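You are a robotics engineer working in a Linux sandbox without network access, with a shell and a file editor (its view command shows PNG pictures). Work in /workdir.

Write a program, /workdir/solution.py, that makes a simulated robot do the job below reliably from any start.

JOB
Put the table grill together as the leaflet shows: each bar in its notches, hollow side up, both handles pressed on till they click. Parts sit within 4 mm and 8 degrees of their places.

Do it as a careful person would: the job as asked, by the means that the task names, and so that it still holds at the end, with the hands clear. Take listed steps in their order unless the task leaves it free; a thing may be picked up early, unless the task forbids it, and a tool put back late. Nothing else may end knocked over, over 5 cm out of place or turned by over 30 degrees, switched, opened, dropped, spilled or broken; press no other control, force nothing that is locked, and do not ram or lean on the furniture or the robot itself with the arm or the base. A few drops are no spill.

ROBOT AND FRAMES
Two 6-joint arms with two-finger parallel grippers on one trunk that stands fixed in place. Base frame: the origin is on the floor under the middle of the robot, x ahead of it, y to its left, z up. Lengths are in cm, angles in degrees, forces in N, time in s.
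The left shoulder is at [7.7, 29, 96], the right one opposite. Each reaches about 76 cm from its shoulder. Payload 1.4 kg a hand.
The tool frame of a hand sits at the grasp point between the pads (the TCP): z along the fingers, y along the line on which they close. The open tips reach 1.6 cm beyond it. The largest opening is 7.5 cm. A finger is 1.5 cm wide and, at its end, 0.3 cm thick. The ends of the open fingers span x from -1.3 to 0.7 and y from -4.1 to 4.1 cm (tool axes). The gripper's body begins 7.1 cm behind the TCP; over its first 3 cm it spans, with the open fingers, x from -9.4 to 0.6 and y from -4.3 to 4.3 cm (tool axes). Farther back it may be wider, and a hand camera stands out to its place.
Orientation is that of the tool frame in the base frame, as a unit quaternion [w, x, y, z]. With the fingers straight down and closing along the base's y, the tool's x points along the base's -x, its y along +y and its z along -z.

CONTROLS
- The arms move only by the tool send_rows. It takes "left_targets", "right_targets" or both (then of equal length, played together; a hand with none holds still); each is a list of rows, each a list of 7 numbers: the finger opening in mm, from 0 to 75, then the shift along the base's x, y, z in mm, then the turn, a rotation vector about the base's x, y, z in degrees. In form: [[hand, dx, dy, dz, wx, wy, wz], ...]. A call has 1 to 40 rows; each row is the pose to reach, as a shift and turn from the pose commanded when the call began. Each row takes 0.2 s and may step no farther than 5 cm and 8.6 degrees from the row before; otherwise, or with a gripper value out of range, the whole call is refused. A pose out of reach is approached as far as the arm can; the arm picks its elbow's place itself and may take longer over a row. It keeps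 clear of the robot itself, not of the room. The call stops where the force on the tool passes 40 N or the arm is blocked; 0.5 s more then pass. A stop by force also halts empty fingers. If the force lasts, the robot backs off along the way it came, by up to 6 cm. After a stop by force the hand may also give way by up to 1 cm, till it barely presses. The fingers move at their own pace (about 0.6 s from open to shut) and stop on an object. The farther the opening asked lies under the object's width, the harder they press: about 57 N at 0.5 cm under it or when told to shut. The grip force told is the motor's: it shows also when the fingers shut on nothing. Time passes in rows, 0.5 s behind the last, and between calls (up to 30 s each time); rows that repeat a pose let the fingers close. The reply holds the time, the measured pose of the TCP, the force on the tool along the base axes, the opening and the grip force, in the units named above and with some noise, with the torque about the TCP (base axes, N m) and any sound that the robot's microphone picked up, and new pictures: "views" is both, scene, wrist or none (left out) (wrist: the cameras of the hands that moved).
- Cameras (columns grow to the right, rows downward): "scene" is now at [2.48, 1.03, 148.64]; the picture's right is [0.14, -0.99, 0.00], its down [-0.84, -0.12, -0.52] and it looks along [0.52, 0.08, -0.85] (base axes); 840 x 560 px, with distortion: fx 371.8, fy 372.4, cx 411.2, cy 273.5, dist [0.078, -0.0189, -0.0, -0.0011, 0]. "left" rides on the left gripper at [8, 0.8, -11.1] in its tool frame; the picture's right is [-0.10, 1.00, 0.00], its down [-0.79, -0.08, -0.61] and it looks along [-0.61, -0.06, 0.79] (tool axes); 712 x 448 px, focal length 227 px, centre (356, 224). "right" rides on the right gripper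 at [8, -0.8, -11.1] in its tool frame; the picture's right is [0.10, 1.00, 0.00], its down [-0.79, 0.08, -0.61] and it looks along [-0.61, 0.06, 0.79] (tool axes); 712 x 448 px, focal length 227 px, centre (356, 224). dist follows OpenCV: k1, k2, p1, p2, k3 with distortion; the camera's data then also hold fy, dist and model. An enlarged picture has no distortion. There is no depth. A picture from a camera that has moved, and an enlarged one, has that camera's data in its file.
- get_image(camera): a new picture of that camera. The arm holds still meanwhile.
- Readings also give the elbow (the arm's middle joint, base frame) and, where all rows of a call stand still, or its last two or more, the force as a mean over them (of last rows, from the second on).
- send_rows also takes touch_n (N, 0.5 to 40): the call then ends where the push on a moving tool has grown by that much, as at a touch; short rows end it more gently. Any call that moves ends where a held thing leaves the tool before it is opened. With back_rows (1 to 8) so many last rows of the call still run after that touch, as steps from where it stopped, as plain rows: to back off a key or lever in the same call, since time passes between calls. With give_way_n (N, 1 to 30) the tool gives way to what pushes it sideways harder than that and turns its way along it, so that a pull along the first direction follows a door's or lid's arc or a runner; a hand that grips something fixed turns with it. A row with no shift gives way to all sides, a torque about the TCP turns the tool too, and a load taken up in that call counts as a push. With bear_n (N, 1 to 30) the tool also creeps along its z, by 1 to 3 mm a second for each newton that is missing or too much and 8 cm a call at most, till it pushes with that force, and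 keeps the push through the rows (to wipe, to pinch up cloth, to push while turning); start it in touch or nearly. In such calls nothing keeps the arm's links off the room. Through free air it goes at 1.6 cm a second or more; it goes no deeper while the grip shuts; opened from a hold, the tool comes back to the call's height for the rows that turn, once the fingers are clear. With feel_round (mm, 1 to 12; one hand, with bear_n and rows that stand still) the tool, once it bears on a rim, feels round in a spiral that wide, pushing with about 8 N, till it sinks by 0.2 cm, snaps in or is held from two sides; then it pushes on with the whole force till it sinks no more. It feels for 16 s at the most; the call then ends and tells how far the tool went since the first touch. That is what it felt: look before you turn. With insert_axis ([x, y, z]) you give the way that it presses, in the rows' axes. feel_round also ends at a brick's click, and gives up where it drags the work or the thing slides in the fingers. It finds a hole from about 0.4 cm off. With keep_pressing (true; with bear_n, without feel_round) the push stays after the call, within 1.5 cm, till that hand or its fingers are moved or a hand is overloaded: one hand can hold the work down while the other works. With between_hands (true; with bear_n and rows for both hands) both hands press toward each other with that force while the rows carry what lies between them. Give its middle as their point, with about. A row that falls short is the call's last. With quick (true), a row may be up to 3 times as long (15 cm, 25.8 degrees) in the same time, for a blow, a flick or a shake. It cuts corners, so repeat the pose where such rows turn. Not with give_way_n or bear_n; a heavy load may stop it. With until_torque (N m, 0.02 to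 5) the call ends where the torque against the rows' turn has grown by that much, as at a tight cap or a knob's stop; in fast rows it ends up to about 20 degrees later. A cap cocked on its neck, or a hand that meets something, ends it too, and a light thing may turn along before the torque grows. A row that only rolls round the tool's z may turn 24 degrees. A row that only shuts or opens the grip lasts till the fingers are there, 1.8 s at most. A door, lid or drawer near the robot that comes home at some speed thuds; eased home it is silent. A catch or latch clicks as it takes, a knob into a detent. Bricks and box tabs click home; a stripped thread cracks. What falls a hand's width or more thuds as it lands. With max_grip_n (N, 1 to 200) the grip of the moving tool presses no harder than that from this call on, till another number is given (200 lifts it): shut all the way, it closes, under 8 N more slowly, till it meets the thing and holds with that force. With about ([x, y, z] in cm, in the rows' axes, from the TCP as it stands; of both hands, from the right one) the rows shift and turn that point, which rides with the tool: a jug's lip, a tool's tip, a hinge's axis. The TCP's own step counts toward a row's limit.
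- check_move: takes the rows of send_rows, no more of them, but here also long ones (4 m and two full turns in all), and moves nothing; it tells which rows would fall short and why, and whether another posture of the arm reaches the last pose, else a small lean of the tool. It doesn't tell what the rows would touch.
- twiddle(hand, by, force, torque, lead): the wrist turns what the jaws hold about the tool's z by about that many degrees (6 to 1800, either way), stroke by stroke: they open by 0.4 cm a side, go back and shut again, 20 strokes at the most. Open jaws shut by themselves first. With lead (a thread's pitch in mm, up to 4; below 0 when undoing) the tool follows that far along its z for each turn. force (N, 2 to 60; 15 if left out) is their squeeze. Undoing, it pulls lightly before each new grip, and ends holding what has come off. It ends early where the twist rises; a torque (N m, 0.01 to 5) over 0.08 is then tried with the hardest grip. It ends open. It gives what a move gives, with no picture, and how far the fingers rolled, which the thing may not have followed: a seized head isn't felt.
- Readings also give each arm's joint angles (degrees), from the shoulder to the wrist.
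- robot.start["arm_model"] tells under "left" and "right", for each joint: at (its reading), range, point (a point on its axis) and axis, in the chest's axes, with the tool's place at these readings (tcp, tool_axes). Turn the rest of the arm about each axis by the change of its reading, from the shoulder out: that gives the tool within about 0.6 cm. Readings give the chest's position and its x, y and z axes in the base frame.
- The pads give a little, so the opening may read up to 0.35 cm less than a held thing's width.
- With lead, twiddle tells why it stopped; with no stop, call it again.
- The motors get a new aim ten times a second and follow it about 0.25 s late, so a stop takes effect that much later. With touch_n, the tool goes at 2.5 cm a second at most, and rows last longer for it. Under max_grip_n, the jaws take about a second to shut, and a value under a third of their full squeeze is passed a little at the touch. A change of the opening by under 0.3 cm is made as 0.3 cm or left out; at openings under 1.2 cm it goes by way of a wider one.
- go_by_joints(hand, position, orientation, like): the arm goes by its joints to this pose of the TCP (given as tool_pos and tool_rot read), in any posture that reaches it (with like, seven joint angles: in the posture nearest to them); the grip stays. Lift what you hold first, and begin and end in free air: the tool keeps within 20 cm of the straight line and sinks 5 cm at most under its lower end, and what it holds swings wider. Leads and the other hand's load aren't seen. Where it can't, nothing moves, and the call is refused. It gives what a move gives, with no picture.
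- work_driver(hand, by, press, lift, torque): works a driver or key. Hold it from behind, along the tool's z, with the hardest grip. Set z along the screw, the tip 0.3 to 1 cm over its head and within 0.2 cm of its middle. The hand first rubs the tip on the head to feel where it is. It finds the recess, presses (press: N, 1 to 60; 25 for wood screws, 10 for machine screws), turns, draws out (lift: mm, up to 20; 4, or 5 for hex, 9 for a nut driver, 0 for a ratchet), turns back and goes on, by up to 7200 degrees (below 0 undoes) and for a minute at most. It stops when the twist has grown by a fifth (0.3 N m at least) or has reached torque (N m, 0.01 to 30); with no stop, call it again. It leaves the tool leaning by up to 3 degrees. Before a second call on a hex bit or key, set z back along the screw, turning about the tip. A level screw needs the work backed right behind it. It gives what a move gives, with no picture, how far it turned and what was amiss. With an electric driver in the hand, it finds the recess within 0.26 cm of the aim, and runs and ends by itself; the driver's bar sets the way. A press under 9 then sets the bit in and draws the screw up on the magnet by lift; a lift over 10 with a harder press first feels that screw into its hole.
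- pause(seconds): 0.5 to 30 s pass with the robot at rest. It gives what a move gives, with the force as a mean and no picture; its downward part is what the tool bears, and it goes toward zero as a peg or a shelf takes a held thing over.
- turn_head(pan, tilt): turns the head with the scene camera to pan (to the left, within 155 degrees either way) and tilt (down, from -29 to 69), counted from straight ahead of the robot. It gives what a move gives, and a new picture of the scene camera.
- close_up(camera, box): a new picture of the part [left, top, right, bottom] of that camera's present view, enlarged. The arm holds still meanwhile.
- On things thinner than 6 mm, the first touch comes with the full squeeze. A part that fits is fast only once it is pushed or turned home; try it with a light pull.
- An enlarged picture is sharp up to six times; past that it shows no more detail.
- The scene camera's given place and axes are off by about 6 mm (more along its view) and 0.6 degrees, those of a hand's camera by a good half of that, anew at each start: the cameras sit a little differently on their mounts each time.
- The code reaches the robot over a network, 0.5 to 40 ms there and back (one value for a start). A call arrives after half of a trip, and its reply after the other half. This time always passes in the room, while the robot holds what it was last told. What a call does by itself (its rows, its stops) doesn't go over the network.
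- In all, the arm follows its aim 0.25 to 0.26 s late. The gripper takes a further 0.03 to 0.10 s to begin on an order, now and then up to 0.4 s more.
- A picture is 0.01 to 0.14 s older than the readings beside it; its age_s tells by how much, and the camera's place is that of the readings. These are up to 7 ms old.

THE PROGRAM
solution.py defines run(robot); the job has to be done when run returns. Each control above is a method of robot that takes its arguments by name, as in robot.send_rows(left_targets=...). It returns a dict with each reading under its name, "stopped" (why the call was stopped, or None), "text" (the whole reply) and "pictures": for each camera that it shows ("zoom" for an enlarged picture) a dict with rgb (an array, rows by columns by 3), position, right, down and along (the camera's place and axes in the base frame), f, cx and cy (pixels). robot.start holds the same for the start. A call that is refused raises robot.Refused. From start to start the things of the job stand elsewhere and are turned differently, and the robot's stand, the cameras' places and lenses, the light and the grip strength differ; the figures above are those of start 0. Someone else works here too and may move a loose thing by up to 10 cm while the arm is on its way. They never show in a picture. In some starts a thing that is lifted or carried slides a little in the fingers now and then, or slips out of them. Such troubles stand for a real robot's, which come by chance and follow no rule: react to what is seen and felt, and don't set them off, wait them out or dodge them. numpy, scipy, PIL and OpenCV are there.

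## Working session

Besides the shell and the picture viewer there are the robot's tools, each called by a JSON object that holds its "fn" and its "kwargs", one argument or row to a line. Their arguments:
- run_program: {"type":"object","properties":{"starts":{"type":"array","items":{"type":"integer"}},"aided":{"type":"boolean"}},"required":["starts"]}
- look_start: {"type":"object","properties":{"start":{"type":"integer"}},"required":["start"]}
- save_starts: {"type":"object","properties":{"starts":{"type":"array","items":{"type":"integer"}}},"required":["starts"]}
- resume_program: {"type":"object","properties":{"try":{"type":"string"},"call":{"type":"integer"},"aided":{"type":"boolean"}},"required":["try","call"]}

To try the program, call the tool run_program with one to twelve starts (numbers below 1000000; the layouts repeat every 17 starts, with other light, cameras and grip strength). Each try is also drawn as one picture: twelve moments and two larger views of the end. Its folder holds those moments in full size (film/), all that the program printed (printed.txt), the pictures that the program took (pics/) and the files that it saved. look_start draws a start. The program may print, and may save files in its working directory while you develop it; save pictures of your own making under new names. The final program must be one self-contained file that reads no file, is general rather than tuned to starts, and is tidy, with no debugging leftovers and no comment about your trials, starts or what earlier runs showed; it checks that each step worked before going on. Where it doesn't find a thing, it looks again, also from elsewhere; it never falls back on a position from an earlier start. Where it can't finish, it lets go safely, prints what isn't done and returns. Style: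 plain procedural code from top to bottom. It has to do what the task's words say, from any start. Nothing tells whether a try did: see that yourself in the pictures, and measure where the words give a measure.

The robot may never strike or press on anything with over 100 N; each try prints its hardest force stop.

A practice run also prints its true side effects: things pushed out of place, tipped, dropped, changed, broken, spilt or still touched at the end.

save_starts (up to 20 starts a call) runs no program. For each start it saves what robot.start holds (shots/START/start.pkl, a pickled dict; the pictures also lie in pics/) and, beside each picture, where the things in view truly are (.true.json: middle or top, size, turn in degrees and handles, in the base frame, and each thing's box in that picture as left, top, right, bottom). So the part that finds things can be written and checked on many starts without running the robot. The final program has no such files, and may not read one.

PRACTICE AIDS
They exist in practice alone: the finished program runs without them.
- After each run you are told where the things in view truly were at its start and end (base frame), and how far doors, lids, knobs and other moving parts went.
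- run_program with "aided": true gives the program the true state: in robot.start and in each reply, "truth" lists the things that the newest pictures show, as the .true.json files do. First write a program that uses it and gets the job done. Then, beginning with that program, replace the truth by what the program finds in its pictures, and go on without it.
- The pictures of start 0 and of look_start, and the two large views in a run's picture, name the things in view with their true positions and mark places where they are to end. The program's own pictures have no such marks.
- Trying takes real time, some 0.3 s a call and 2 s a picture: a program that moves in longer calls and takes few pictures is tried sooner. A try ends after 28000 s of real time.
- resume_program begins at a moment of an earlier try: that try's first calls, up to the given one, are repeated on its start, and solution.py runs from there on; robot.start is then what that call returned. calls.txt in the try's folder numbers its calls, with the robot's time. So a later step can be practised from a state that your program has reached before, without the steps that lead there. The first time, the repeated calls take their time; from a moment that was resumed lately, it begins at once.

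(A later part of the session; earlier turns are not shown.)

```bash
cd /workdir && wc -l src/*.py && cat src/p4.py
```

```text
  219 src/p1.py
  181 src/p2.py
  188 src/p3.py
  282 src/p4.py
  261 src/p5.py
  352 src/p6.py
 1483 total
# ---------------------------------------------------------------- the arms

UPPER, FORE, WRIST, HAND, OFFSET, BEND = 26.4, 25.22, 7.38, 16.65, 4.4, 13.76
LOW = np.array([-148, -88, 2, -88, 2, -118.])
HIGH = np.array([173, 118, 175, 88, 178, 118.])
BODY_FRONT = 15.3  # low down, the hand has to stay ahead of this x
SHUT = .03  # fingers that are closer than this hold nothing
PARKED = np.array([-65, 10, 85, 70, 90, 0.])
STIFFNESS = np.array([80, 80, 80, 10, 10, 10.])  # in N m per radian
PLAY = np.array([.18, .1, .04, .05, .05, .05])  # how far a link can be to either side of its motor
FRICTION = np.array([.6, .4, .85, .85, .72, .7])  # how far a moving link trails its command
LOAD_FRICTION = np.array([0, 3.5, .5, .4, .65, 0])  # how that grows with the joint's give under load
SCATTER = np.array([.08, .15, .25, .2, .12, .12])  # how much it differs from move to move
TOLERANCE = np.array([.05, .05, .2, .9, .9, .45])
MISREADING = np.array([.7, 1.2, 1.2, 2, 2, 2.5, .8, .8, .6])  # likely error of each joint and of the arm's place


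def tool(place, yaw, tilt):
    """Fingers down and closing across the yaw, then tilted forward about their closing line."""
    return flat(*place, yaw) @ pose(turn=(0, 180 - tilt, 0))


def forward(side, joints):
    pitch = joints[1] + joints[2] + joints[3]
    links = np.radians([joints[1], joints[1] + joints[2] - BEND, pitch])
    lengths = (UPPER, FORE, WRIST)
    return (flat(6, 30 * side, 96, -side * joints[0])
            @ pose((2 + np.sin(links) @ lengths, 0, np.cos(links) @ lengths), (0, pitch, 0))
            @ pose(turn=(side * (90 - joints[4]), 0, 0)) @ pose(turn=(0, 0, -side * joints[5]))
            @ pose((OFFSET, 0, HAND)))


def inverse(side, poses):
    """Joint angles for an array of tool poses, and the reach that is to spare."""
    x, y, z, place = np.moveaxis(poses[..., :3, :], -1, 0)
    wrist = place - HAND * z - OFFSET * x - (6, 30 * side, 96)
    bearing = np.arctan2(wrist[..., 1], wrist[..., 0])
    ahead = np.stack([np.cos(bearing), np.sin(bearing), 0 * bearing], -1)
    pitch = np.arctan2((z * ahead).sum(-1), z[..., 2]) % (2 * np.pi)
    out = (wrist * ahead).sum(-1) - 2 - WRIST * np.sin(pitch)
    up = wrist[..., 2] - WRIST * np.cos(pitch)
    elbow = np.arccos(np.clip((out ** 2 + up ** 2 - UPPER ** 2 - FORE ** 2) / (2 * UPPER * FORE), -1, .985))
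    shoulder = np.arctan2(out, up) - np.arctan2(FORE * np.sin(elbow), UPPER + FORE * np.cos(elbow))
    axis = np.cos(pitch)[..., None] * ahead - np.sin(pitch)[..., None] * (0, 0, 1)
    joints = [-side * bearing, shoulder, elbow, pitch - shoulder - elbow,
              side * np.arcsin(np.clip(np.cross(ahead, z)[..., 2], -1, 1)),
              side * np.arctan2((axis * y).sum(-1), (axis * x).sum(-1))]
    return np.degrees(np.stack(joints, -1)) + (0, 0, BEND, -BEND, 90, 0), UPPER + FORE - np.hypot(out, up)


def true_pose(arm, joints=None):
    """Where the tool really is at these motor angles, as far as the hand camera has shown."""
    joints = arm['joints'] if joints is None else joints
    return moved(forward(arm['side'], joints + arm['error'][:6]), arm['error'][6:])


def joints_for(arm, poses):
    poses = np.array(poses)
    poses[..., :3, 3] -= arm['error'][6:]
    joints, spare = inverse(arm['side'], poses)
    return joints - arm['error'][:6], spare


def within_limits(joints):
    return np.clip(joints, LOW + 2.5, HIGH - 2.5)


def jacobian(arm, joints, hold=np.eye(4)):
    """How the tool, or a frame that it holds, moves for a degree of each joint."""
    here = true_pose(arm, joints) @ hold
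    return np.column_stack([step_between(here, true_pose(arm, joints + .01 * unit) @ hold) / .01 for unit in np.eye(6)])


def give(arm, joints, force):
    """How far each joint yields to a force at the held part, or at the tool."""
    return np.degrees(np.degrees(force @ jacobian(arm, joints, arm['hold'])[:3] / 100) / STIFFNESS)


def new_arm(name, side):
    return {'name': name, 'side': side, 'joints': PARKED, 'error': np.zeros(9), 'extra': np.zeros((3, 6)),
            'opening': 7.5, 'load': None, 'hold': np.eye(4), 'parked': False, 'lost': True, 'clicked': False}


def take_readings(arm, reply):
    name = arm['name']
    motors = np.delete(reply[name + '_joint angles'], 2)
    miss = reply[name + '_tool_pos'] - forward(arm['side'], motors)[:3, 3]
    arm['motors'] = motors + np.linalg.pinv(jacobian(arm, motors)[:3], .05) @ miss
    arm['joints'] = np.clip(arm['joints'], arm['motors'] - PLAY, arm['motors'] + PLAY)
    arm['gap'] = reply[name + '_opening']


def rows_between(side, start, end):
    """Joint commands that lead from start to end in steps which a row can take."""
    step = step_between(forward(side, start), forward(side, end))
    if norm(step[:3]) < 4.8 and norm(step[3:]) < 6.3:
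        return [end]
    return rows_between(side, start, (start + end) / 2) + rows_between(side, (start + end) / 2, end)


def send(robot, arm, commands):
    """Sends joint commands as rows, and notices stops, clicks and a lost load."""
    name, side, commands = arm['name'], arm['side'], np.clip(commands, LOW + .7, HIGH - .7)
    rows = [row for pair in zip([arm['command'], *commands], commands) for row in rows_between(side, *pair)]
    arm['parked'] = False
    while rows:
        batch, rows, origin = rows[:20], rows[20:], forward(side, arm['command'])
        steps = [step_between(origin, forward(side, row)) * (10, 10, 10, 1, 1, 1) for row in batch]
        targets = [[10. * arm['opening'], *step.tolist()] for step in steps]
        reply = robot.send_rows(views='none', **{name + '_targets': targets})
        take_readings(arm, reply)
        arm['command'] = arm['motors'] if reply['stopped'] else batch[-1]
        arm['clicked'] |= 'snap' in reply['text'] or 'click' in reply['text']
        if arm['load'] and ('left the tool' in reply['text'] or arm['gap'] < max(arm['grasp']['width'] - .7, SHUT)):
            raise Trouble('the %s slipped out of the fingers' % let_go(arm)['kind'])
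        if reply['stopped']:
            raise Trouble('the %s arm %s' % (name, reply['stopped']))


def let_go(arm):
    """Notes that the hand no longer holds its part, and gives that part."""
    thing = arm['load']
    arm.update(load=None, hold=np.eye(4))
    return thing


def weight_of(arm):
    return WEIGHTS[arm['load']['kind']] if arm['load'] else 0


def command_for(arm, joints, heading=np.zeros(6, int)):
    """The command that bears the load at these angles, and overcomes the friction along the heading."""
    soft = give(arm, joints, (0, 0, -1))
    lead = heading * (FRICTION + LOAD_FRICTION * abs(soft)) + arm['extra'][heading, range(6)]
    return joints - (weight_of(arm) + .3) * soft + lead


def drive(robot, arm, path, free=True):
    """Follows joint angles and then rests; a move through free air teaches how far to lead each joint."""
    path = within_limits([arm['joints'], *path])
    commands, heading = [], np.zeros(6, int)
    for index, joints in enumerate(path):
        change = path[min(index + 2, len(path) - 1)] - joints
        heading = np.where(abs(change) > .01, np.sign(change), heading).astype(int)
        commands.append(command_for(arm, joints, heading))
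    resting_command = command_for(arm, path[-1]) + 2.5 * PLAY * heading
    send(robot, arm, commands + [commands[-1]] + [resting_command] * free)
    arm['joints'] = np.clip(path[max(len(path) - 4, 0)], arm['motors'] - PLAY, arm['motors'] + PLAY)
    if free and abs(path[-1] - arm['joints']).max() > 6:
        arm['command'] = arm['motors']
        raise Trouble('the %s arm fell short' % arm['name'])
    if free:
        short = np.clip(path[-1] - arm['joints'], -.8, .8) * abs(heading)
        arm['extra'][heading, range(6)] = np.clip(arm['extra'][heading, range(6)] + .5 * short, -1.2, 1.2)


def push_down(robot, arm, force):
    """Leads the joints just so far that the hand pushes straight down with this force, then eases off."""
    idle, newton = command_for(arm, arm['joints']), give(arm, arm['joints'], (0, 0, -1))
    forces = np.linspace(0, weight_of(arm) + force, int(force / 3) + 4)[1:]
    forces = [*forces, forces[-1], forces[-1], *np.maximum(forces[::-1], weight_of(arm)), weight_of(arm)]
    send(robot, arm, [idle + push * newton for push in forces])


def eased(count):
    return (1 - np.cos(np.pi * np.arange(1, count + 1) / count)) / 2


def line(arm, start, end):
    """Joint angles along a straight line between two tool poses."""
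    step = step_between(start, end)
    count = int(max(norm(step[:3]) / 2.8, norm(step[3:]) / 4)) + 2
    return within_limits(joints_for(arm, [moved(start, share * step) for share in (0, *eased(count))])[0])


def sweep(start, end):
    """Joint angles that change evenly from start to end."""
    count = int(abs((end - start) / (3, 3.5, 4, 4, 4, 4)).max()) + 2
    return start + eased(count)[:, None] * (end - start)


def carried(arm, joints=None):
    """The pose of the held part, or of the tool if it is empty."""
    return true_pose(arm, joints) @ arm['hold']


def tolerance(arm):
    return TOLERANCE * (1, 1, 1, 1, 1, 20 if arm['load'] and arm['load']['kind'] in ROUND else 1)


def misfit(arm, goal, joints=None):
    return norm(step_between(carried(arm, joints), goal) / tolerance(arm))


def fine_step(arm, goal):
    """Joint angles for a nearby goal. On the last bit, only joints that gain more than they scatter take part."""
    slopes = jacobian(arm, arm['joints'], arm['hold']) / tolerance(arm)[:, None]
    miss = step_between(carried(arm), goal) / tolerance(arm)
    sizes, choices = norm(slopes, axis=0), []
    scatter = SCATTER * sizes * (1 if norm(goal[:3, 3] - carried(arm)[:3, 3]) < .8 else .4)
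    for used in map(np.array, list(itertools.product((0, 1), repeat=6))[1:]):
        gain = np.linalg.solve((slopes * used).T @ (slopes * used) + np.diag((.025 * sizes) ** 2), (slopes * used).T)
        choices.append((miss @ (miss - slopes @ gain @ miss) + used @ scatter ** 2, gain))
    gain = min(choices, key=first)[1]
    joints = arm['joints'] + gain @ miss
    return joints + gain @ (step_between(carried(arm, joints), goal) / tolerance(arm))


def glide(robot, arm, joints, free=True):
    """One short and slow move."""
    count = int(norm(carried(arm, joints)[:3, 3] - carried(arm)[:3, 3]) / .8) + 1
    drive(robot, arm, arm['joints'] + eased(count)[:, None] * (joints - arm['joints']), free)


def settle(robot, arm, goal, limit=3.0, rounds=4):
    """Corrects the held part, or the empty tool, towards the goal; tells whether there is no more to gain."""
    for _ in range(rounds):
        joints = fine_step(arm, goal)
        if misfit(arm, goal) ** 2 - misfit(arm, goal, joints) ** 2 < limit ** 2:
            return True
        glide(robot, arm, joints)
    return False


def on_arc(arm, gate, height):
    """The pose about this high over the gate from which the shoulder alone lowers the load through it."""
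    slope = jacobian(arm, arm['joints'], arm['hold'])[:, 1]
    return moved(gate, slope / slope[2] * np.clip(carried(arm)[2, 3] - gate[2, 3], height - .1, height + .3))


def sink(robot, arm, level):
    """Lowers the load to this level with the shoulder alone, whose scatter is then along the way."""
    slope = jacobian(arm, arm['joints'], arm['hold'])[2, 1]
    glide(robot, arm, arm['joints'] + np.eye(6)[1] * (level - carried(arm)[2, 3]) / slope, free=False)


def set_fingers(robot, arm, opening):
    arm['opening'] = opening
    send(robot, arm, [command_for(arm, arm['joints'])] * 3)


def go_to_park(robot, arm):
    """Moves by joints to the parking place, which also fixes the commanded pose anew."""
    place = forward(arm['side'], PARKED)
    x, y, z, w = Rotation.from_matrix(place[:3, :3]).as_quat().tolist()
    take_readings(arm, robot.go_by_joints(hand=arm['name'], position=place[:3, 3].tolist(), orientation=[w, x, y, z]))
    arm.update(command=PARKED, parked=True)


@functools.lru_cache
def hand_shape(opening, with_camera=True):
    """Fingers, body and camera in the tool frame, with a margin round all but the fingers."""
    camera = [apply(pose((8.05, 0, -11.06), (0, -37.7, 0)), box((-1.6, 1.6), (-2.5, 2.5), (-3.4, -.2))),
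              box((0, 8), (-2, 2), (-15.5, -12.5))]
    return make_shape(finger_shapes(opening) + [box((-9.7, .9), (-4.6, 4.6), (-20, -6.8))] + camera * with_camera, 2)


def hand_view(robot, arm):
    """A picture of the hand camera, and the parts of the hand that screen it."""
    view, place = make_view(robot.get_image(camera=arm['name'])['pictures'][arm['name']]), true_pose(arm)
    view['pose'] = place @ arm['mount']
    return view, [(hand_shape(round(arm['gap'], 1), False), place)]


def locate(arm, view, screens, things):
    """Matches the known things to a hand picture, and so learns how the arm misreads its pose."""
    if len(visible_edges(view, bodies_of(things), screens)) < 100:
        return screens
    slopes = np.hstack([jacobian(arm, arm['joints']), np.eye(6)[:, :3]])
    doubt = arm['doubt'] + np.diag((.25 * MISREADING) ** 2)
    spread = np.sqrt(np.diag(slopes @ doubt @ slopes.T))
    camera = view['pose']
    frame, score = fit(view, bodies_of(things), camera, spread, screens)
    if score < .45:
        arm['lost'] = True
        raise Trouble('the %s hand camera does not show what it should' % arm['name'])
    view['pose'] = camera @ inv(frame) @ camera
    gain = doubt @ slopes.T @ inv(slopes @ doubt @ slopes.T + 1e-6 * np.eye(6))
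    for _ in range(3):
        arm['error'] = arm['error'] + gain @ step_between(true_pose(arm), view['pose'] @ inv(arm['mount']))
    arm['doubt'] = doubt - gain @ slopes @ doubt
    return [(shape, view['pose'] @ inv(camera) @ place) for shape, place in screens]
```

```bash
cd /workdir && cat src/p6.py
```

```text
# ---------------------------------------------------------------- taking and placing

# How a part can sit off, and how it can slide, between flat pads; along and about the tool's axes.
IN_HAND, SLID = (.1, .04, .1, .4, 1, .4), (.4, .08, .4, 1, 5, 1)
NUDGES = .22 * np.array([(0, 0, 0), (-1, 0, 0), (1, 0, 0), (0, 1, 0), (0, -1, 0)])


def raised(place, height):
    return moved(place, (0, 0, height))


def drawn_back(place, distance):
    """The tool pose, shifted level towards the side of its camera."""
    return moved(place, np.r_[distance * place[:2, 0] / norm(place[:2, 0]), 0])


def route(arm, goal, level, points):
    """A way up to this level, across and down to the goal: the least room on the way across, and the joint angles."""
    bodies = [(hand_shape(7.5), np.eye(4))] + ([(SHAPES[arm['load']['kind']], arm['hold'])] if arm['load'] else [])
    corners = np.vstack([apply(place, shape['corners']) for shape, place in bodies])
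    up, down = (line(arm, end, raised(end, max(level - apply(end, corners)[:, 2].min(), 0)))
                for end in (true_pose(arm), goal))
    across = sweep(up[-1], down[-1])
    poses = [true_pose(arm, joints) for joints in across]
    gaps = [gap_to(shape, step @ place, points) for step in poses for shape, place in bodies]
    gaps += [apply(step, corners)[:, 2].min() - TABLE - 1.5 for step in poses]
    return min(gaps), [*up[1:], *across, *down[-2::-1]]


def approach(robot, world, arm, goal):
    """Moves the tool to the goal: over everything if it is empty, and with a load as low as is safe."""
    points = columns(solid_points(world, arm['load']) + (0, 0, .8))
    top, routes = points[:, 2].max() + 2.5, []
    for level in np.arange(TABLE + 4.5 if arm['load'] else top, top + 7, 1.5):
        routes.append(route(arm, goal, level, points))
        if routes[-1][0] >= 2:
            break
    drive(robot, arm, max(routes, key=first)[1])


def park(robot, world, arm):
    if not arm['parked']:
        if 'command' in arm:
            approach(robot, world, arm, true_pose(arm, PARKED))
        go_to_park(robot, arm)


def calibrate(robot, world, arm):
    """Finds the hand camera's place from the outline of the fingers, and the arm's from the table."""
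    arm.update(opening=7.5, error=np.zeros(9), doubt=np.diag(MISREADING ** 2), lost=False)
    grill = world['things'][0]['pose']
    approach(robot, world, arm, tool((44, grill[1, 3] / 2 + 12 * arm['side'], TABLE + 22), -10 * arm['side'], 15))
    view, place = make_view(robot.get_image(camera=arm['name'])['pictures'][arm['name']]), true_pose(arm)
    fingers = make_shape(finger_shapes(arm['gap']), .15)
    body = make_shape([box((-9.4, 1), (-8, 8), (-10, -4.5))], 5)
    frame, score = fit(view, [(fingers, place)], view['pose'], (.3, .3, .3, .2, .2, .2), [(body, place)],
                       outline_only=True)
    arm['mount'] = inv(place) @ view['pose'] @ (inv(frame) @ view['pose'] if score > .5 else np.eye(4))
    view['pose'] = place @ arm['mount']
    locate(arm, view, [(hand_shape(7.5, False), place)], world['things'])


def is_there(view, kind, place, screens):
    """Whether the picture shows the part at this place; a long one has to end where it should."""
    if kind in LONG and len(visible_edges(view, [(ends_of(kind), place)], screens)) >= 20:
        if match(view, ends_of(kind), place, screens) < .35:
            return False
    return match(view, SHAPES[kind], place, screens) > .5


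def refit(view, kind, place, screens):
    """A part's pose near this place, and its score: as high and level as before, unless another fits much better."""
    tries = [(ON_TABLE, False, 0), (ON_TABLE, True, .01), ((.6, .6, .5, 4, 4, 4), True, .09)]
    fits = [(fit(view, [(SHAPES[kind], place)], place, spread, screens, rough), cost) for spread, rough, cost in tries]
    return max(fits, key=lambda item: likeness(view, kind, item[0][0], screens) - item[1])[0]


def is_seated(place, goal, limit):
    return norm(place[:3, 3] - goal[:3, 3]) < limit and place[2, 2] > np.cos(np.radians(3.5))


def look_at_part(robot, world, arm, thing):
    """Finds a resting part again with the hand camera."""
    view, screens = hand_view(robot, arm)
    screens = locate(arm, view, screens, world['things']) + bodies_of(all_but(world['things'], thing))
    place = refit(view, thing['kind'], thing['pose'], screens)[0]
    if not is_there(view, thing['kind'], place, screens):
        raise Trouble('the %s is no longer where it was' % thing['kind'])
    thing['pose'] = place


def look_at_load(robot, arm, landmarks):
    """Finds the hand among the landmarks, and whether the part has slid in it."""
    shape, hold = SHAPES[arm['load']['kind']], arm['hold']
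    view, screens = hand_view(robot, arm)
    *hand, _ = locate(arm, view, screens + [(shape, carried(arm))], landmarks)
    to_tool = arm['mount'] @ inv(view['pose'])
    view['pose'] = arm['mount']
    screens = [(other, to_tool @ place) for other, place in hand + bodies_of(landmarks)]
    seen, whole = (len(visible_edges(view, [(shape, hold)], these)) for these in (screens, screens[:1]))
    if seen > .7 * whole:
        steady = fit(view, [(shape, hold)], np.eye(4), IN_HAND, screens, rough=False)
        slid = fit(view, [(shape, hold)], np.eye(4), SLID, screens)
        change, score = steady if steady[1] > slid[1] - .05 else slid
        if score > .5:
            arm['hold'] = change @ hold


def come_near(robot, world, arm, thing, goal, opening):
    """Brings the empty hand over the goal, a little back so that its camera sees the part well."""
    if arm['lost']:
        calibrate(robot, world, arm)
    arm['opening'] = opening
    approach(robot, world, arm, drawn_back(raised(goal, 5), 2))
    look_at_part(robot, world, arm, thing)


def line_up(robot, arm, gate, height, limit=1.8):
    """Corrects the load, or the empty tool, until it stands ready to sink through the gate."""
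    for _ in range(7):
        if settle(robot, arm, on_arc(arm, gate, height), limit, 1):
            break


def pick(robot, world, thing, leg):
    arm, option = leg['arm'], leg['grasp']
    thing['pose'] = leg['take'] @ inv(option['pose'])
    come_near(robot, world, arm, thing, leg['take'], option['opening'])
    settle(robot, arm, raised(thing['pose'] @ option['pose'], 2.4), 6, 2)
    look_at_part(robot, world, arm, thing)
    goal = thing['pose'] @ option['pose']
    line_up(robot, arm, raised(goal, .7), 1.5, 3.5)
    sink(robot, arm, goal[2, 3] + .1)
    settle(robot, arm, goal, 6, 2)
    set_fingers(robot, arm, 0)
    if abs(arm['gap'] - option['width']) > .5 or arm['gap'] < SHUT:
        set_fingers(robot, arm, option['opening'])
        raise Trouble('the fingers missed the %s' % thing['kind'])
    offset = step_between(np.eye(4), inv(true_pose(arm)) @ goal) * (1, 0, 1, 0, 1, 0)
    arm.update(load=thing, grasp=option, hold=moved(np.eye(4), offset) @ inv(option['pose']),
               origin=thing['pose'], clicked=False)
    detour = way_out(world, arm)
    if detour:
        drive(robot, arm, np.vstack([line(arm, *pair) for pair in zip([true_pose(arm), *detour], detour)]))
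    settle(robot, arm, raised(carried(arm), 2.5), 10, 2)
    look_at_load(robot, arm, all_but(world['things'], thing))


def pull_nearer(robot, world, thing, way):
    """Sets the shut fingertips on a flat part and draws it towards the robot."""
    arm, planned = way['arm'], thing['pose']
    come_near(robot, world, arm, thing, way['path'][0], 0)
    shift = (thing['pose'] @ inv(planned) @ way['path'][0] - way['path'][0])[:3, 3]
    path = [moved(step, shift) for step in way['path']]
    settle(robot, arm, raised(path[0], 1 if thing['kind'] == 'grate' else 2.4), 5, 3)
    glide(robot, arm, joints_for(arm, path[0])[0], free=False)
    pull = (path[-1] - path[0])[:3, 3] * (1, 1, 0)
    joints = joints_for(arm, path)[0]
    joints = [joints[0]] * 3 + [row for pair in zip(joints, joints[1:]) for row in np.linspace(*pair, 4)[1:]]
    forces = [4 * np.clip((index - 2) / 3, 0, 1) * pull / norm(pull) - (0, 0, min(index + 2, 4))
              for index in range(len(joints))]
    send(robot, arm, [command_for(arm, row) + give(arm, row, force) for row, force in zip(joints, forces)])
    send(robot, arm, [command_for(arm, arm['joints'])] * 2)
    settle(robot, arm, raised(true_pose(arm), 3), rounds=1)


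def release(robot, arm, distance):
    """Opens the fingers and draws them off, as steeply as their pads allow."""
    let_go(arm)
    set_fingers(robot, arm, arm['grasp']['release'])
    closing = true_pose(arm)[:3, 1]
    way = (0, 0, 1) - closing[2] * closing
    settle(robot, arm, moved(true_pose(arm), distance * way / norm(way)), rounds=1)


def lay_down(robot, world, arm, goal):
    """Lays the held part on the table or on the grill's rim."""
    approach(robot, world, arm, raised(goal, 2.5) @ inv(arm['hold']))
    arm['load']['pose'] = goal
    settle(robot, arm, raised(goal, .7), 6, 3)
    sink(robot, arm, goal[2, 3] - .3)
    push_down(robot, arm, 1)
    release(robot, arm, 3)


def lower(robot, arm, goal, nudge, landmarks):
    """Lets the load down through its gates, nudged aside at the upper ones; tells whether it got to the bottom."""
    kind = arm['load']['kind']
    levels = [max(narrow - .7, height) for (_, narrow), (height, _) in zip(GATES[kind], GATES[kind][1:])] + [-.15]
    for index, ((height, narrow), level) in enumerate(zip(GATES[kind], levels)):
        gate = moved(raised(goal, narrow), nudge * (narrow > 0))
        line_up(robot, arm, gate, height - narrow)
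        if index == 0:
            look_at_load(robot, arm, landmarks)
            line_up(robot, arm, gate, height - narrow)
        sink(robot, arm, goal[2, 3] + level)
        if carried(arm)[2, 3] > goal[2, 3] + narrow + .8:
            return False
    push_down(robot, arm, 1.5)
    return carried(arm)[2, 3] - goal[2, 3] < {'handle': 1.2, 'grate': .8}.get(kind, .5)


def press_home(robot, arm):
    """Pushes the held part down, harder each time, until it clicks."""
    for force in (23, 28, 33):
        try:
            push_down(robot, arm, force)
        except Trouble as trouble:
            print(trouble)
        if arm['clicked'] or not arm['load']:
            return


def sits_well(robot, arm, thing, goal, landmarks):
    """Whether the hand camera shows the part level and in the middle of its slot; notes where it is."""
    kind = thing['kind']
    if kind == 'bar':
        settle(robot, arm, drawn_back(true_pose(arm), 3), rounds=1)
    view, screens = hand_view(robot, arm)
    screens = locate(arm, view, screens + [(SHAPES[kind], goal)], landmarks)[:-1] + bodies_of(landmarks)
    thing['pose'], score = refit(view, kind, goal, screens)
    return score > .45 and is_seated(thing['pose'], goal, .38)


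def put_in(robot, world, arm, goal):
    """Seats the held part at the goal and lets go; tells whether it then sits as it should."""
    thing, landmarks = arm['load'], assembly(world)
    kind = thing['kind']
    approach(robot, world, arm, moved(goal, landmarks[0]['pose'][:3, :3] @ WAITS[kind]) @ inv(arm['hold']))
    thing['pose'] = goal
    look_at_load(robot, arm, landmarks)
    if kind in ('cup', 'gutter', 'pan'):
        settle(robot, arm, raised(goal, WAITS[kind][2]), 8, 2)
    if not any(lower(robot, arm, goal, nudge, landmarks) for nudge in NUDGES):
        raise Trouble('the %s does not go down into its place' % kind)
    if kind == 'handle':
        press_home(robot, arm)
    if arm['load']:
        release(robot, arm, WAITS[kind][2] + 1)
    return arm['clicked'] if kind == 'handle' else sits_well(robot, arm, thing, goal, landmarks)


# ---------------------------------------------------------------- the job

def clear_hands(robot, world):
    """Lays back what a hand still holds, and takes both arms out of the way."""
    for arm in world['arms']:
        if arm['load']:
            lay_down(robot, world, arm, arm['origin'])
        park(robot, world, arm)


def still_sits(view, thing, screens):
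    """Whether the picture clearly shows a part right where it was put."""
    kind, place = thing['kind'], thing['pose']
    found = fit(view, [(SHAPES[kind], place)], place, (.2, .2, .06, .3, .3, 1), screens, rough=False)[0]
    return likeness(view, kind, found, screens) > .64


def survey(robot, world, pan):
    """Finds everything anew, and checks that the parts on top of the grill still sit in their slots."""
    view, grill = head_view(robot, world, pan)
    layers = colour_layers(view)
    shift = grill @ inv(world['things'][0]['pose'])
    things = [thing for thing in world['things'] if thing['kind'] == 'grill' or not on_table(thing)]
    for thing in things:
        thing['pose'] = shift @ thing['pose']
    for thing in things[1:]:
        screens = bodies_of(all_but(things, thing))
        if lies_loose(thing) or not (thing['kind'] in FLAT or still_sits(view, thing, screens)):
            place, score = refit(view, thing['kind'], thing['pose'], screens)
            if score < .5:
                things = all_but(things, thing)
            elif lies_loose(thing) or not is_seated(place, grill @ SLOTS[thing['slot']][1], .55):
                thing.update(pose=place, slot=None)
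    for fallen in (False, True):
        find_on_table(view, layers, things, fallen)
    world.update(things=things, obstacles=obstacle_points(view, layers, things),
                 table=cv2.erode(layers['table'], np.ones((21, 21), np.uint8)))


def inspect(robot, world, thing):
    """Finds how a part lies on the table, in a strongly enlarged picture; tells whether it is there at all."""
    kind, screens = thing['kind'], bodies_of(all_but(world['things'], thing))
    span = (-SHAPES[kind]['radius'] - 4, SHAPES[kind]['radius'] + 4)
    view = make_view(enlarged(robot, world['head'], thing['pose'][:3, 3] + box(span, span, (0,))))
    thing['pose'] = best_lie(view, kind, thing['pose'], screens)
    return match(view, SHAPES[kind], thing['pose'], screens) > .42


def move(robot, world, thing, leg, slot):
    """Takes a part to a stopover or into the slot."""
    arm, goal = leg['arm'], leg['leave'] @ inv(leg['grasp']['pose'])
    pick(robot, world, thing, leg)
    if leg['stopover']:
        lay_down(robot, world, arm, goal)
    elif put_in(robot, world, arm, goal):
        thing['slot'] = slot
    else:
        raise Trouble('the %s does not sit as it should' % thing['kind'])


def advance(robot, world, slot):
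    """Makes the next move that brings a part nearer to this slot."""
    kind, goal = SLOTS[slot][0], world['things'][0]['pose'] @ SLOTS[slot][1]
    loose = sorted((thing for thing in world['things'] if thing['kind'] == kind and lies_loose(thing)),
                   key=lambda thing: (-max(points_of(thing)[:, 2].max(), TABLE + 3.2), thing['pose'][1, 3]))
    legs = []
    for thing in loose:
        if not on_table(thing) or inspect(robot, world, thing):
            legs.append((plan_move(world, thing, None if must_be_tipped(thing) else goal), thing))
            if legs[-1][0]['cost'] < 12:
                break
    if not legs:
        raise Trouble('no %s is to be seen' % kind)
    leg, thing = min(legs, key=lambda item: item[0]['cost'])
    way = plan_access(world, thing) if leg['cost'] >= 12 else None
    if way and way['blockers']:
        room = np.vstack([apply(place, shape['points']) for shape, place in way['room']])
        legs = [(plan_move(world, other, None, room[room[:, 2] < TABLE + 6]), other) for other in way['blockers']]
        leg, thing = min(legs + [(leg, thing)], key=lambda item: item[0]['cost'])
    if way and way['path'] and thing['kind'] == kind:
        pull_nearer(robot, world, thing, way)
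    elif np.isfinite(leg['cost']):
        move(robot, world, thing, leg, slot)
    else:
        raise Trouble('there is no way to take the %s' % kind)


def open_slots(world):
    filled = [thing['slot'] for thing in world['things']]
    return [slot for slot in range(len(SLOTS)) if slot not in filled]


def run(robot):
    world = {'arms': [new_arm('left', 1), new_arm('right', -1)], 'things': [new_thing('grill', flat(58, 0, TABLE))],
             'obstacles': np.zeros((0, 3))}
    tries, failures = np.zeros(len(SLOTS)), 0
    while failures < 9:
        try:
            clear_hands(robot, world)
            survey(robot, world, (0, 10, -10)[failures % 3])
            if not open_slots(world) or tries.max() >= 10 or failures >= 7:
                break
            tries[open_slots(world)[0]] += 1
            advance(robot, world, open_slots(world)[0])
            failures = 0
        except (Trouble, robot.Refused) as trouble:
            print(trouble)
            failures += 1
    for slot in open_slots(world):
        print('not done: the %s of step %d is not in its place' % (SLOTS[slot][0], slot + 1))
```

```bash
cd /workdir && cat src/p5.py
```

```text
# ---------------------------------------------------------------- choosing hands, grasps and stopovers

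# Where the parts belong, in the grill's frame and in the leaflet's order.
SLOTS = ([('pan', flat(0, 0, 3.9)), ('grate', flat(0, 0, 6.33)), ('cup', flat(-10.3, 0, 3.0)),
          ('gutter', flat(-9.36, 0, 7.16, 90))] + [('bar', flat(0, y, 9.08)) for y in NOTCHES]
         + [('handle', flat(0, y, 9.7)) for y in (-14.33, 14.33)])

# The way in, from the slot: where a part waits first, and then for each narrow passage
# the height at which it is lined up and the height at which it has to be right.
WAITS = {'pan': (-.3, 0, 8.2), 'grate': (0, 0, 6.2), 'cup': (-1.6, 0, 2.4), 'gutter': (-1.6, 0, 2.4),
         'bar': (0, 0, 3.4), 'handle': (0, 0, 3.8)}
GATES = {'pan': [(3.0, 2.2), (1.3, .7), (.45, 0)], 'grate': [(4.8, 3.9), (1.2, .2)], 'cup': [(1.2, .5)],
         'gutter': [(1.35, .65), (.4, 0)], 'bar': [(2.0, 1.25)], 'handle': [(2.5, 1.8)]}
FINGERTIP = pose((.62, 0, 1.42))


# The roll at which a part is laid down when it was taken upright, on its side or upside down.
# From a slant it tips on to the next better lie by itself.
LAID_AT = {'cup': (0, 90, 118), 'gutter': (0, 28, 118), 'bar': (0, 28, 118), 'handle': (0, 88.5, 88.5)}


def grasp(kind, place, yaw, tilt, opening, width, cost=0.0, roll=None, release=None):
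    """A grasp, given for the part as it rests on the table, and kept in the part's frame."""
    return {'pose': inv(resting(kind, 0, 0, 0, roll)) @ tool(np.add(place, (0, 0, TABLE)), yaw, tilt),
            'opening': opening, 'width': width, 'release': release or opening,
            'cost': cost + .004 * max(tilt - 36, 0) ** 2}


GRASPS = {
    'pan': [grasp('pan', (-.4, 0, 2.1), 0, tilt, 7, 5) for tilt in range(30, 50, 2)],
    'grate': ([grasp('grate', (-.4, 0, 2.2), 0, tilt, 7, 4.76) for tilt in range(30, 52, 3)]
              + [grasp('grate', (0, -1, 2.2), 90, tilt, 3, .82) for tilt in range(30, 52, 3)]),
    'cup': ([grasp('cup', (-.3, 0, 2.7), 0, tilt, 5.6, 3.9) for tilt in range(10, 50, 6)]
            + [grasp('cup', (0, -.6, 2.4), yaw, tilt, 5.6, 3.9, 1, 90)
               for yaw in (90, -90) for tilt in range(-35, 36, 7)]
            + [grasp('cup', (0, 0, 2.6), yaw, tilt, 5.6, 3.9, 1, 180) for yaw in (90, -90) for tilt in (-15, 30, 40)]),
    'gutter': ([grasp('gutter', (-2.6, y, 2.0), 0, tilt, 1.5, .15, .001 * (tilt - 15) ** 2)
                for y in (1.14, -1.14) for tilt in range(-25, 40, 10)]
               + [grasp('gutter', (-x, 0, 2.0), 0, tilt, width + 1.4, width, 1, roll)
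                  for roll, width in ((90, 1.6), (-90, 1.6), (180, 2.4)) for x in (3, 7) for tilt in (0, 15, 30)]),
    'bar': ([grasp('bar', (-x, 0, 2.45), 0, tilt, 3.4, 2, .03 * x * x, release=2.6)
             for x in (2, 3.5, 5) for tilt in (10, 20, 30, 38, 44, 50)]
            + [grasp('bar', (-3.5, y, 3.0), 0, tilt, 1.3, .2, 5) for y in (.92, -.92) for tilt in (15, 30, 44)]
            + [grasp('bar', (-7.3, 0, 2.05), 0, tilt, 3.4, 2.05, 1, roll)
               for roll in (90, -90, 180) for tilt in (-15, 0, 15, 30)]),
    'handle': ([grasp('handle', (0, .3, 2.05), yaw, tilt, 4.4, 2.8) for yaw in (90, -90) for tilt in range(-30, 31, 5)]
               + [grasp('handle', (-.3, 0, 3.2), 0, tilt, 4.4, 2.9, 1, 0) for tilt in (15, 30, 45)]),
}


def twins(kind, place):
    """The turns about its own axis that leave a part at this place looking the same."""
    step = 10 if kind in ROUND and abs(place[2, 2]) > .7 else 180
    return np.array([flat(0, 0, 0, yaw) for yaw in range(0, 360, step)])


def points_of(thing):
    return apply(thing['pose'], SHAPES[thing['kind']]['points'])


def on_table(thing):
    return points_of(thing)[:, 2].min() < TABLE + 2.5


def all_but(things, *left_out):
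    return [thing for thing in things if not any(thing is other for other in left_out)]


def solid_points(world, *left_out):
    return np.vstack([world['obstacles'], *map(points_of, all_but(world['things'], *left_out))])


def columns(points):
    """The points, and more of them underneath."""
    return np.vstack([points - (0, 0, down) for down in (0, 2.5, 5, 8)])


def gap_to(shape, place, points):
    """The distance from the shape at this place to the nearest of the points, up to 2 cm."""
    local, corners = apply(inv(place), points), shape['corners']
    near = ((local > corners.min(0) - 2) & (local < corners.max(0) + 2)).all(1)
    return depth(shape, local[near]).min(initial=2)


def barrier(margin, least, scale):
    return np.where(margin > least, (scale / np.maximum(margin, least)) ** 2, np.inf)


def reach_cost(arm, poses, rise):
    """Grows as tool poses, or the poses this much higher, come near the limits of the arm."""
    raised = poses.copy()
    raised[..., 2, 3] += rise
    joints, spare = joints_for(arm, np.array([poses, raised]))
    margin = np.minimum(joints - LOW, np.minimum(HIGH, (75, *HIGH[1:])) - joints).min((0, -1))
    return barrier(spare.min(0), .3, 1.5) + barrier(margin, 3, 7)


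def room_cost(place, opening, points):
    """Grows as the hand, on its way down to this pose, comes near the table, the robot or the points."""
    hand = hand_shape(opening)
    points = points[norm(points - place[:3, 3], axis=1) < 25]
    over_table = apply(place, np.vstack(hand['solids'][4:]))[:, 2].min() - TABLE
    gap = gap_to(hand, place, columns(points))
    before_robot = apply(place, hand['corners'])[:, 0].min() - BODY_FRONT
    return barrier(min(over_table, before_robot, gap), .12, .4)


def grasp_costs(arm, kind, place, rise, points=None, fingers='opening'):
    """For each grasp of a part at this place: the cost, and the best of the tool poses that give it."""
    poses = place @ twins(kind, place)[:, None] @ np.array([option['pose'] for option in GRASPS[kind]])
    costs = np.where(poses[..., 2, 2] < -.25, reach_cost(arm, poses, rise), np.inf)
    if points is not None:
        for twin, index in np.argwhere(np.isfinite(costs)):
            costs[twin, index] += room_cost(poses[twin, index], GRASPS[kind][index][fingers], points)
    best, each = costs.argmin(0), np.arange(costs.shape[1])
    return costs[best, each] + [option['cost'] / 2 for option in GRASPS[kind]], poses[best, each]


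def rests_on_rim(kind, place):
    """Whether a pan or grate at this place in the grill's frame lies firmly on the rim."""
    points = SHAPES['grill']['points']
    points = apply(inv(place), points[points[:, 2] > RIM - .01])[:, :2]
    points = points[(abs(points) < SHAPES[kind]['points'][:, :2].max(0) - .9).all(1)]
    return len(points) > 5 and ConvexHull(points, qhull_options='QJ').equations[:, 2].max() < -1.6


@functools.lru_cache
def rim_spots(kind):
    spots = [flat(x, y, RIM, yaw) for x in range(-6, 1, 2) for y in range(-10, 11, 2) for yaw in range(-80, 91, 10)]
    return [spot for spot in spots if rests_on_rim(kind, spot)]


def lie_of(thing):
    """0 for a part that is upright, 1 for one on its side, 2 for one that is upside down."""
    return int(np.digitize(-thing['pose'][2, 2], (-.7, .7)))


def must_be_tipped(thing):
    return lie_of(thing) > (thing['kind'] in ROUND)


def cells_of(points):
    return np.clip(np.int32((points[:, :2] - GRID[0, 0]) / CELL), 0, np.array(GRID.shape[:2]) - 1)


def free_room(world, thing, keep_clear):
    """For each cell of the table, the distance to the nearest other thing or point that has to stay clear."""
    outlines = [cells_of(apply(other['pose'], solid))[:, ::-1]
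                for other in all_but(world['things'], thing) for solid in SHAPES[other['kind']]['solids']]
    free = 1 - silhouette(world['table'].shape[::-1], outlines)
    free[tuple(cells_of(np.vstack([world['obstacles'], keep_clear])).T)] = 0
    return CELL * cv2.distanceTransform(free, cv2.DIST_L2, 5) * world['table']


def stopovers(world, thing, keep_clear):
    """Places where a part could be laid down for a while, each with a cost that grows the tighter it is there."""
    kind, grill = thing['kind'], world['things'][0]['pose']
    if kind in FLAT:
        return [(grill @ spot, 0) for spot in rim_spots(kind)]
    roll, step, room = LAID_AT[kind][lie_of(thing)], 2 if kind in LONG else 3, free_room(world, thing, keep_clear)
    yaws = range(0, 360, 30) if roll else range(0, 180, 15) if kind in LONG else [0]
    spots = [resting(kind, x, y, yaw, roll) for x in range(34, 71, step) for y in range(-45, 52, step) for yaw in yaws]
    gaps = [room[tuple(cells_of(apply(spot, SHAPES[kind]['points'])).T)].min() for spot in spots]
    return [(spot, max(4 / gap ** 2 - 1, 0)) for spot, gap in zip(spots, gaps) if gap > .8]


def plan_move(world, thing, goal, keep_clear=np.zeros((0, 3))):
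    """The next leg for a part: straight to the goal, or to a stopover from where the goal is easier.

    With no goal, to any stopover. Gives the cost of the whole way, the arm, the grasp, and
    the tool's poses for taking and for leaving the part; the last item tells a stopover."""
    kind, arms, points = thing['kind'], world['arms'], solid_points(world, thing)
    rise = WAITS[kind][2]
    take, take_poses = map(np.array, zip(*[grasp_costs(arm, kind, thing['pose'], 4, points) for arm in arms]))

    def leg(cost, leave, leave_poses, stopover):
        a, g = np.unravel_index((take + leave).argmin(), take.shape)
        return {'cost': take[a, g] + leave[a, g] + cost, 'arm': arms[a], 'grasp': GRASPS[kind][g],
                'take': take_poses[a, g], 'leave': leave_poses[a, g], 'stopover': stopover}

    def onward(costs):
        return 0 if goal is None else (costs + seat).min() + 2

    best = {'cost': np.inf}
    if goal is not None:
        seat, seat_poses = map(np.array, zip(*[grasp_costs(arm, kind, goal, rise, points, 'release') for arm in arms]))
        best = leg(0, seat, seat_poses, False)
    if best['cost'] < 9 or not np.isfinite(take.min()):
        return best
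    spots = stopovers(world, thing, keep_clear)
    rough = [np.array([grasp_costs(arm, kind, spot, 3)[0] for arm in arms]) + tight for spot, tight in spots]
    bounds = [(take + costs).min() + onward(costs) for costs in rough]
    for tried, index in enumerate(np.argsort(bounds)):
        if bounds[index] >= best['cost'] or tried >= (25 if best['cost'] < 30 else 120):
            break
        spot, tight = spots[index]
        costs, poses = map(np.array, zip(*[grasp_costs(arm, kind, spot, 3, points) for arm in arms]))
        best = min(best, leg(onward(costs + tight), costs + tight, poses, True), key=lambda item: item['cost'])
    return best


def lies_loose(thing):
    return thing['kind'] != 'grill' and thing['slot'] is None


def hook_point(kind, place, back):
    """Where the fingertips catch a flat part to draw it back: behind the pan's wall, or in a slot of the grate."""
    way = (back @ place[:3, :3])[:2]
    x, y = way * ({'pan': (2.8, 5.7), 'grate': (5.1, 9)}[kind] / (abs(way) + 1e-9)).min()
    return apply(place, np.array([x, y // 2 * 2 + 1 if kind == 'grate' else y, 0]))


def pulls(arm, thing, points):
    """Ways to get at a part: where it lies, or for a flat one, after a pull with the fingertips towards the robot.

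    Each has its cost, the tool's poses during the pull, and the bodies that need room."""
    kind, place = thing['kind'], thing['pose']
    bearing = np.degrees(np.arctan2(place[1, 3] - 30 * arm['side'], place[0, 3] - 6))
    ways = itertools.product((0, -20, 20), range(4, 17, 2)) if kind in FLAT else []
    for swing, distance in [(0, 0), *ways]:
        back = -flat(0, 0, 0, bearing + swing)[:3, 0]
        shifts = np.linspace(0, distance, distance // 2 + 1)[:, None] * back
        costs, poses = grasp_costs(arm, kind, moved(place, shifts[-1]), 4, points)
        cost, path = 2 * costs.min() + .1 * distance + .02 * abs(swing), []
        room = [(hand_shape(GRASPS[kind][costs.argmin()]['opening']), poses[costs.argmin()])]
        if distance and cost < 20:
            tools = np.array([[tool(tip, bearing + swing, tilt) @ inv(FINGERTIP) for tilt in range(26, 48)]
                              for tip in hook_point(kind, place, back) + shifts])
            efforts = reach_cost(arm, tools, 4) + np.arange(22) / 15
            path = [row[effort.argmin()] for row, effort in zip(tools, efforts)]
            room += [(hand_shape(0), step) for step in path]
            room += [(SHAPES[kind], moved(place, shift)) for shift in shifts[1:]]
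            cost += efforts[0].min() + barrier(min(gap_to(shape, step, points) for shape, step in room[1:]), .4, 1)
        yield {'cost': cost, 'arm': arm, 'path': path, 'room': room}


def plan_access(world, thing):
    """The best way to get at a part that is hard to take, with the loose parts that must give way first."""
    others = [other for other in world['things'] if lies_loose(other) and other is not thing]
    points = solid_points(world, thing, *others)
    ways = [way for arm in world['arms'] for way in pulls(arm, thing, points) if way['cost'] < 40]
    for way in ways:
        way['blockers'] = [other for other in others
                           if any(gap_to(shape, place, points_of(other)) < .7 for shape, place in way['room'])]
    return min(ways, key=lambda way: way['cost'] + 3 * len(way['blockers']), default=None)


def way_out(world, arm):
    """Tool poses that slide a part which was just gripped on the table out from under whatever overhangs it."""
    shape, place, points = SHAPES[arm['load']['kind']], carried(arm), solid_points(world, arm['load'])
    shadow = points[points[:, 2] > TABLE + 2.5] * (1, 1, 0) + (0, 0, place[2, 3] + .1)
    if not on_table(arm['load']) or gap_to(shape, place, shadow) > .4:
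        return []
    for distance, lift, bearing in itertools.product(range(1, 12), (2.6, .9), range(0, 360, 30)):
        shifts = np.linspace(0, distance, distance + 1)[:, None] * flat(0, 0, 0, bearing)[:3, 0]
        path = np.array([moved(true_pose(arm), shift + (0, 0, lift)) for shift in shifts])
        if (gap_to(shape, moved(place, shifts[-1]), shadow) > 1 and np.isfinite(reach_cost(arm, path[-1], 4))
                and all(gap_to(shape, step @ arm['hold'], points) > .2 for step in path)
                and gap_to(hand_shape(arm['grasp']['opening']), path[-1], points) > .2):
            return [path[0], path[-1]]
    return []
```

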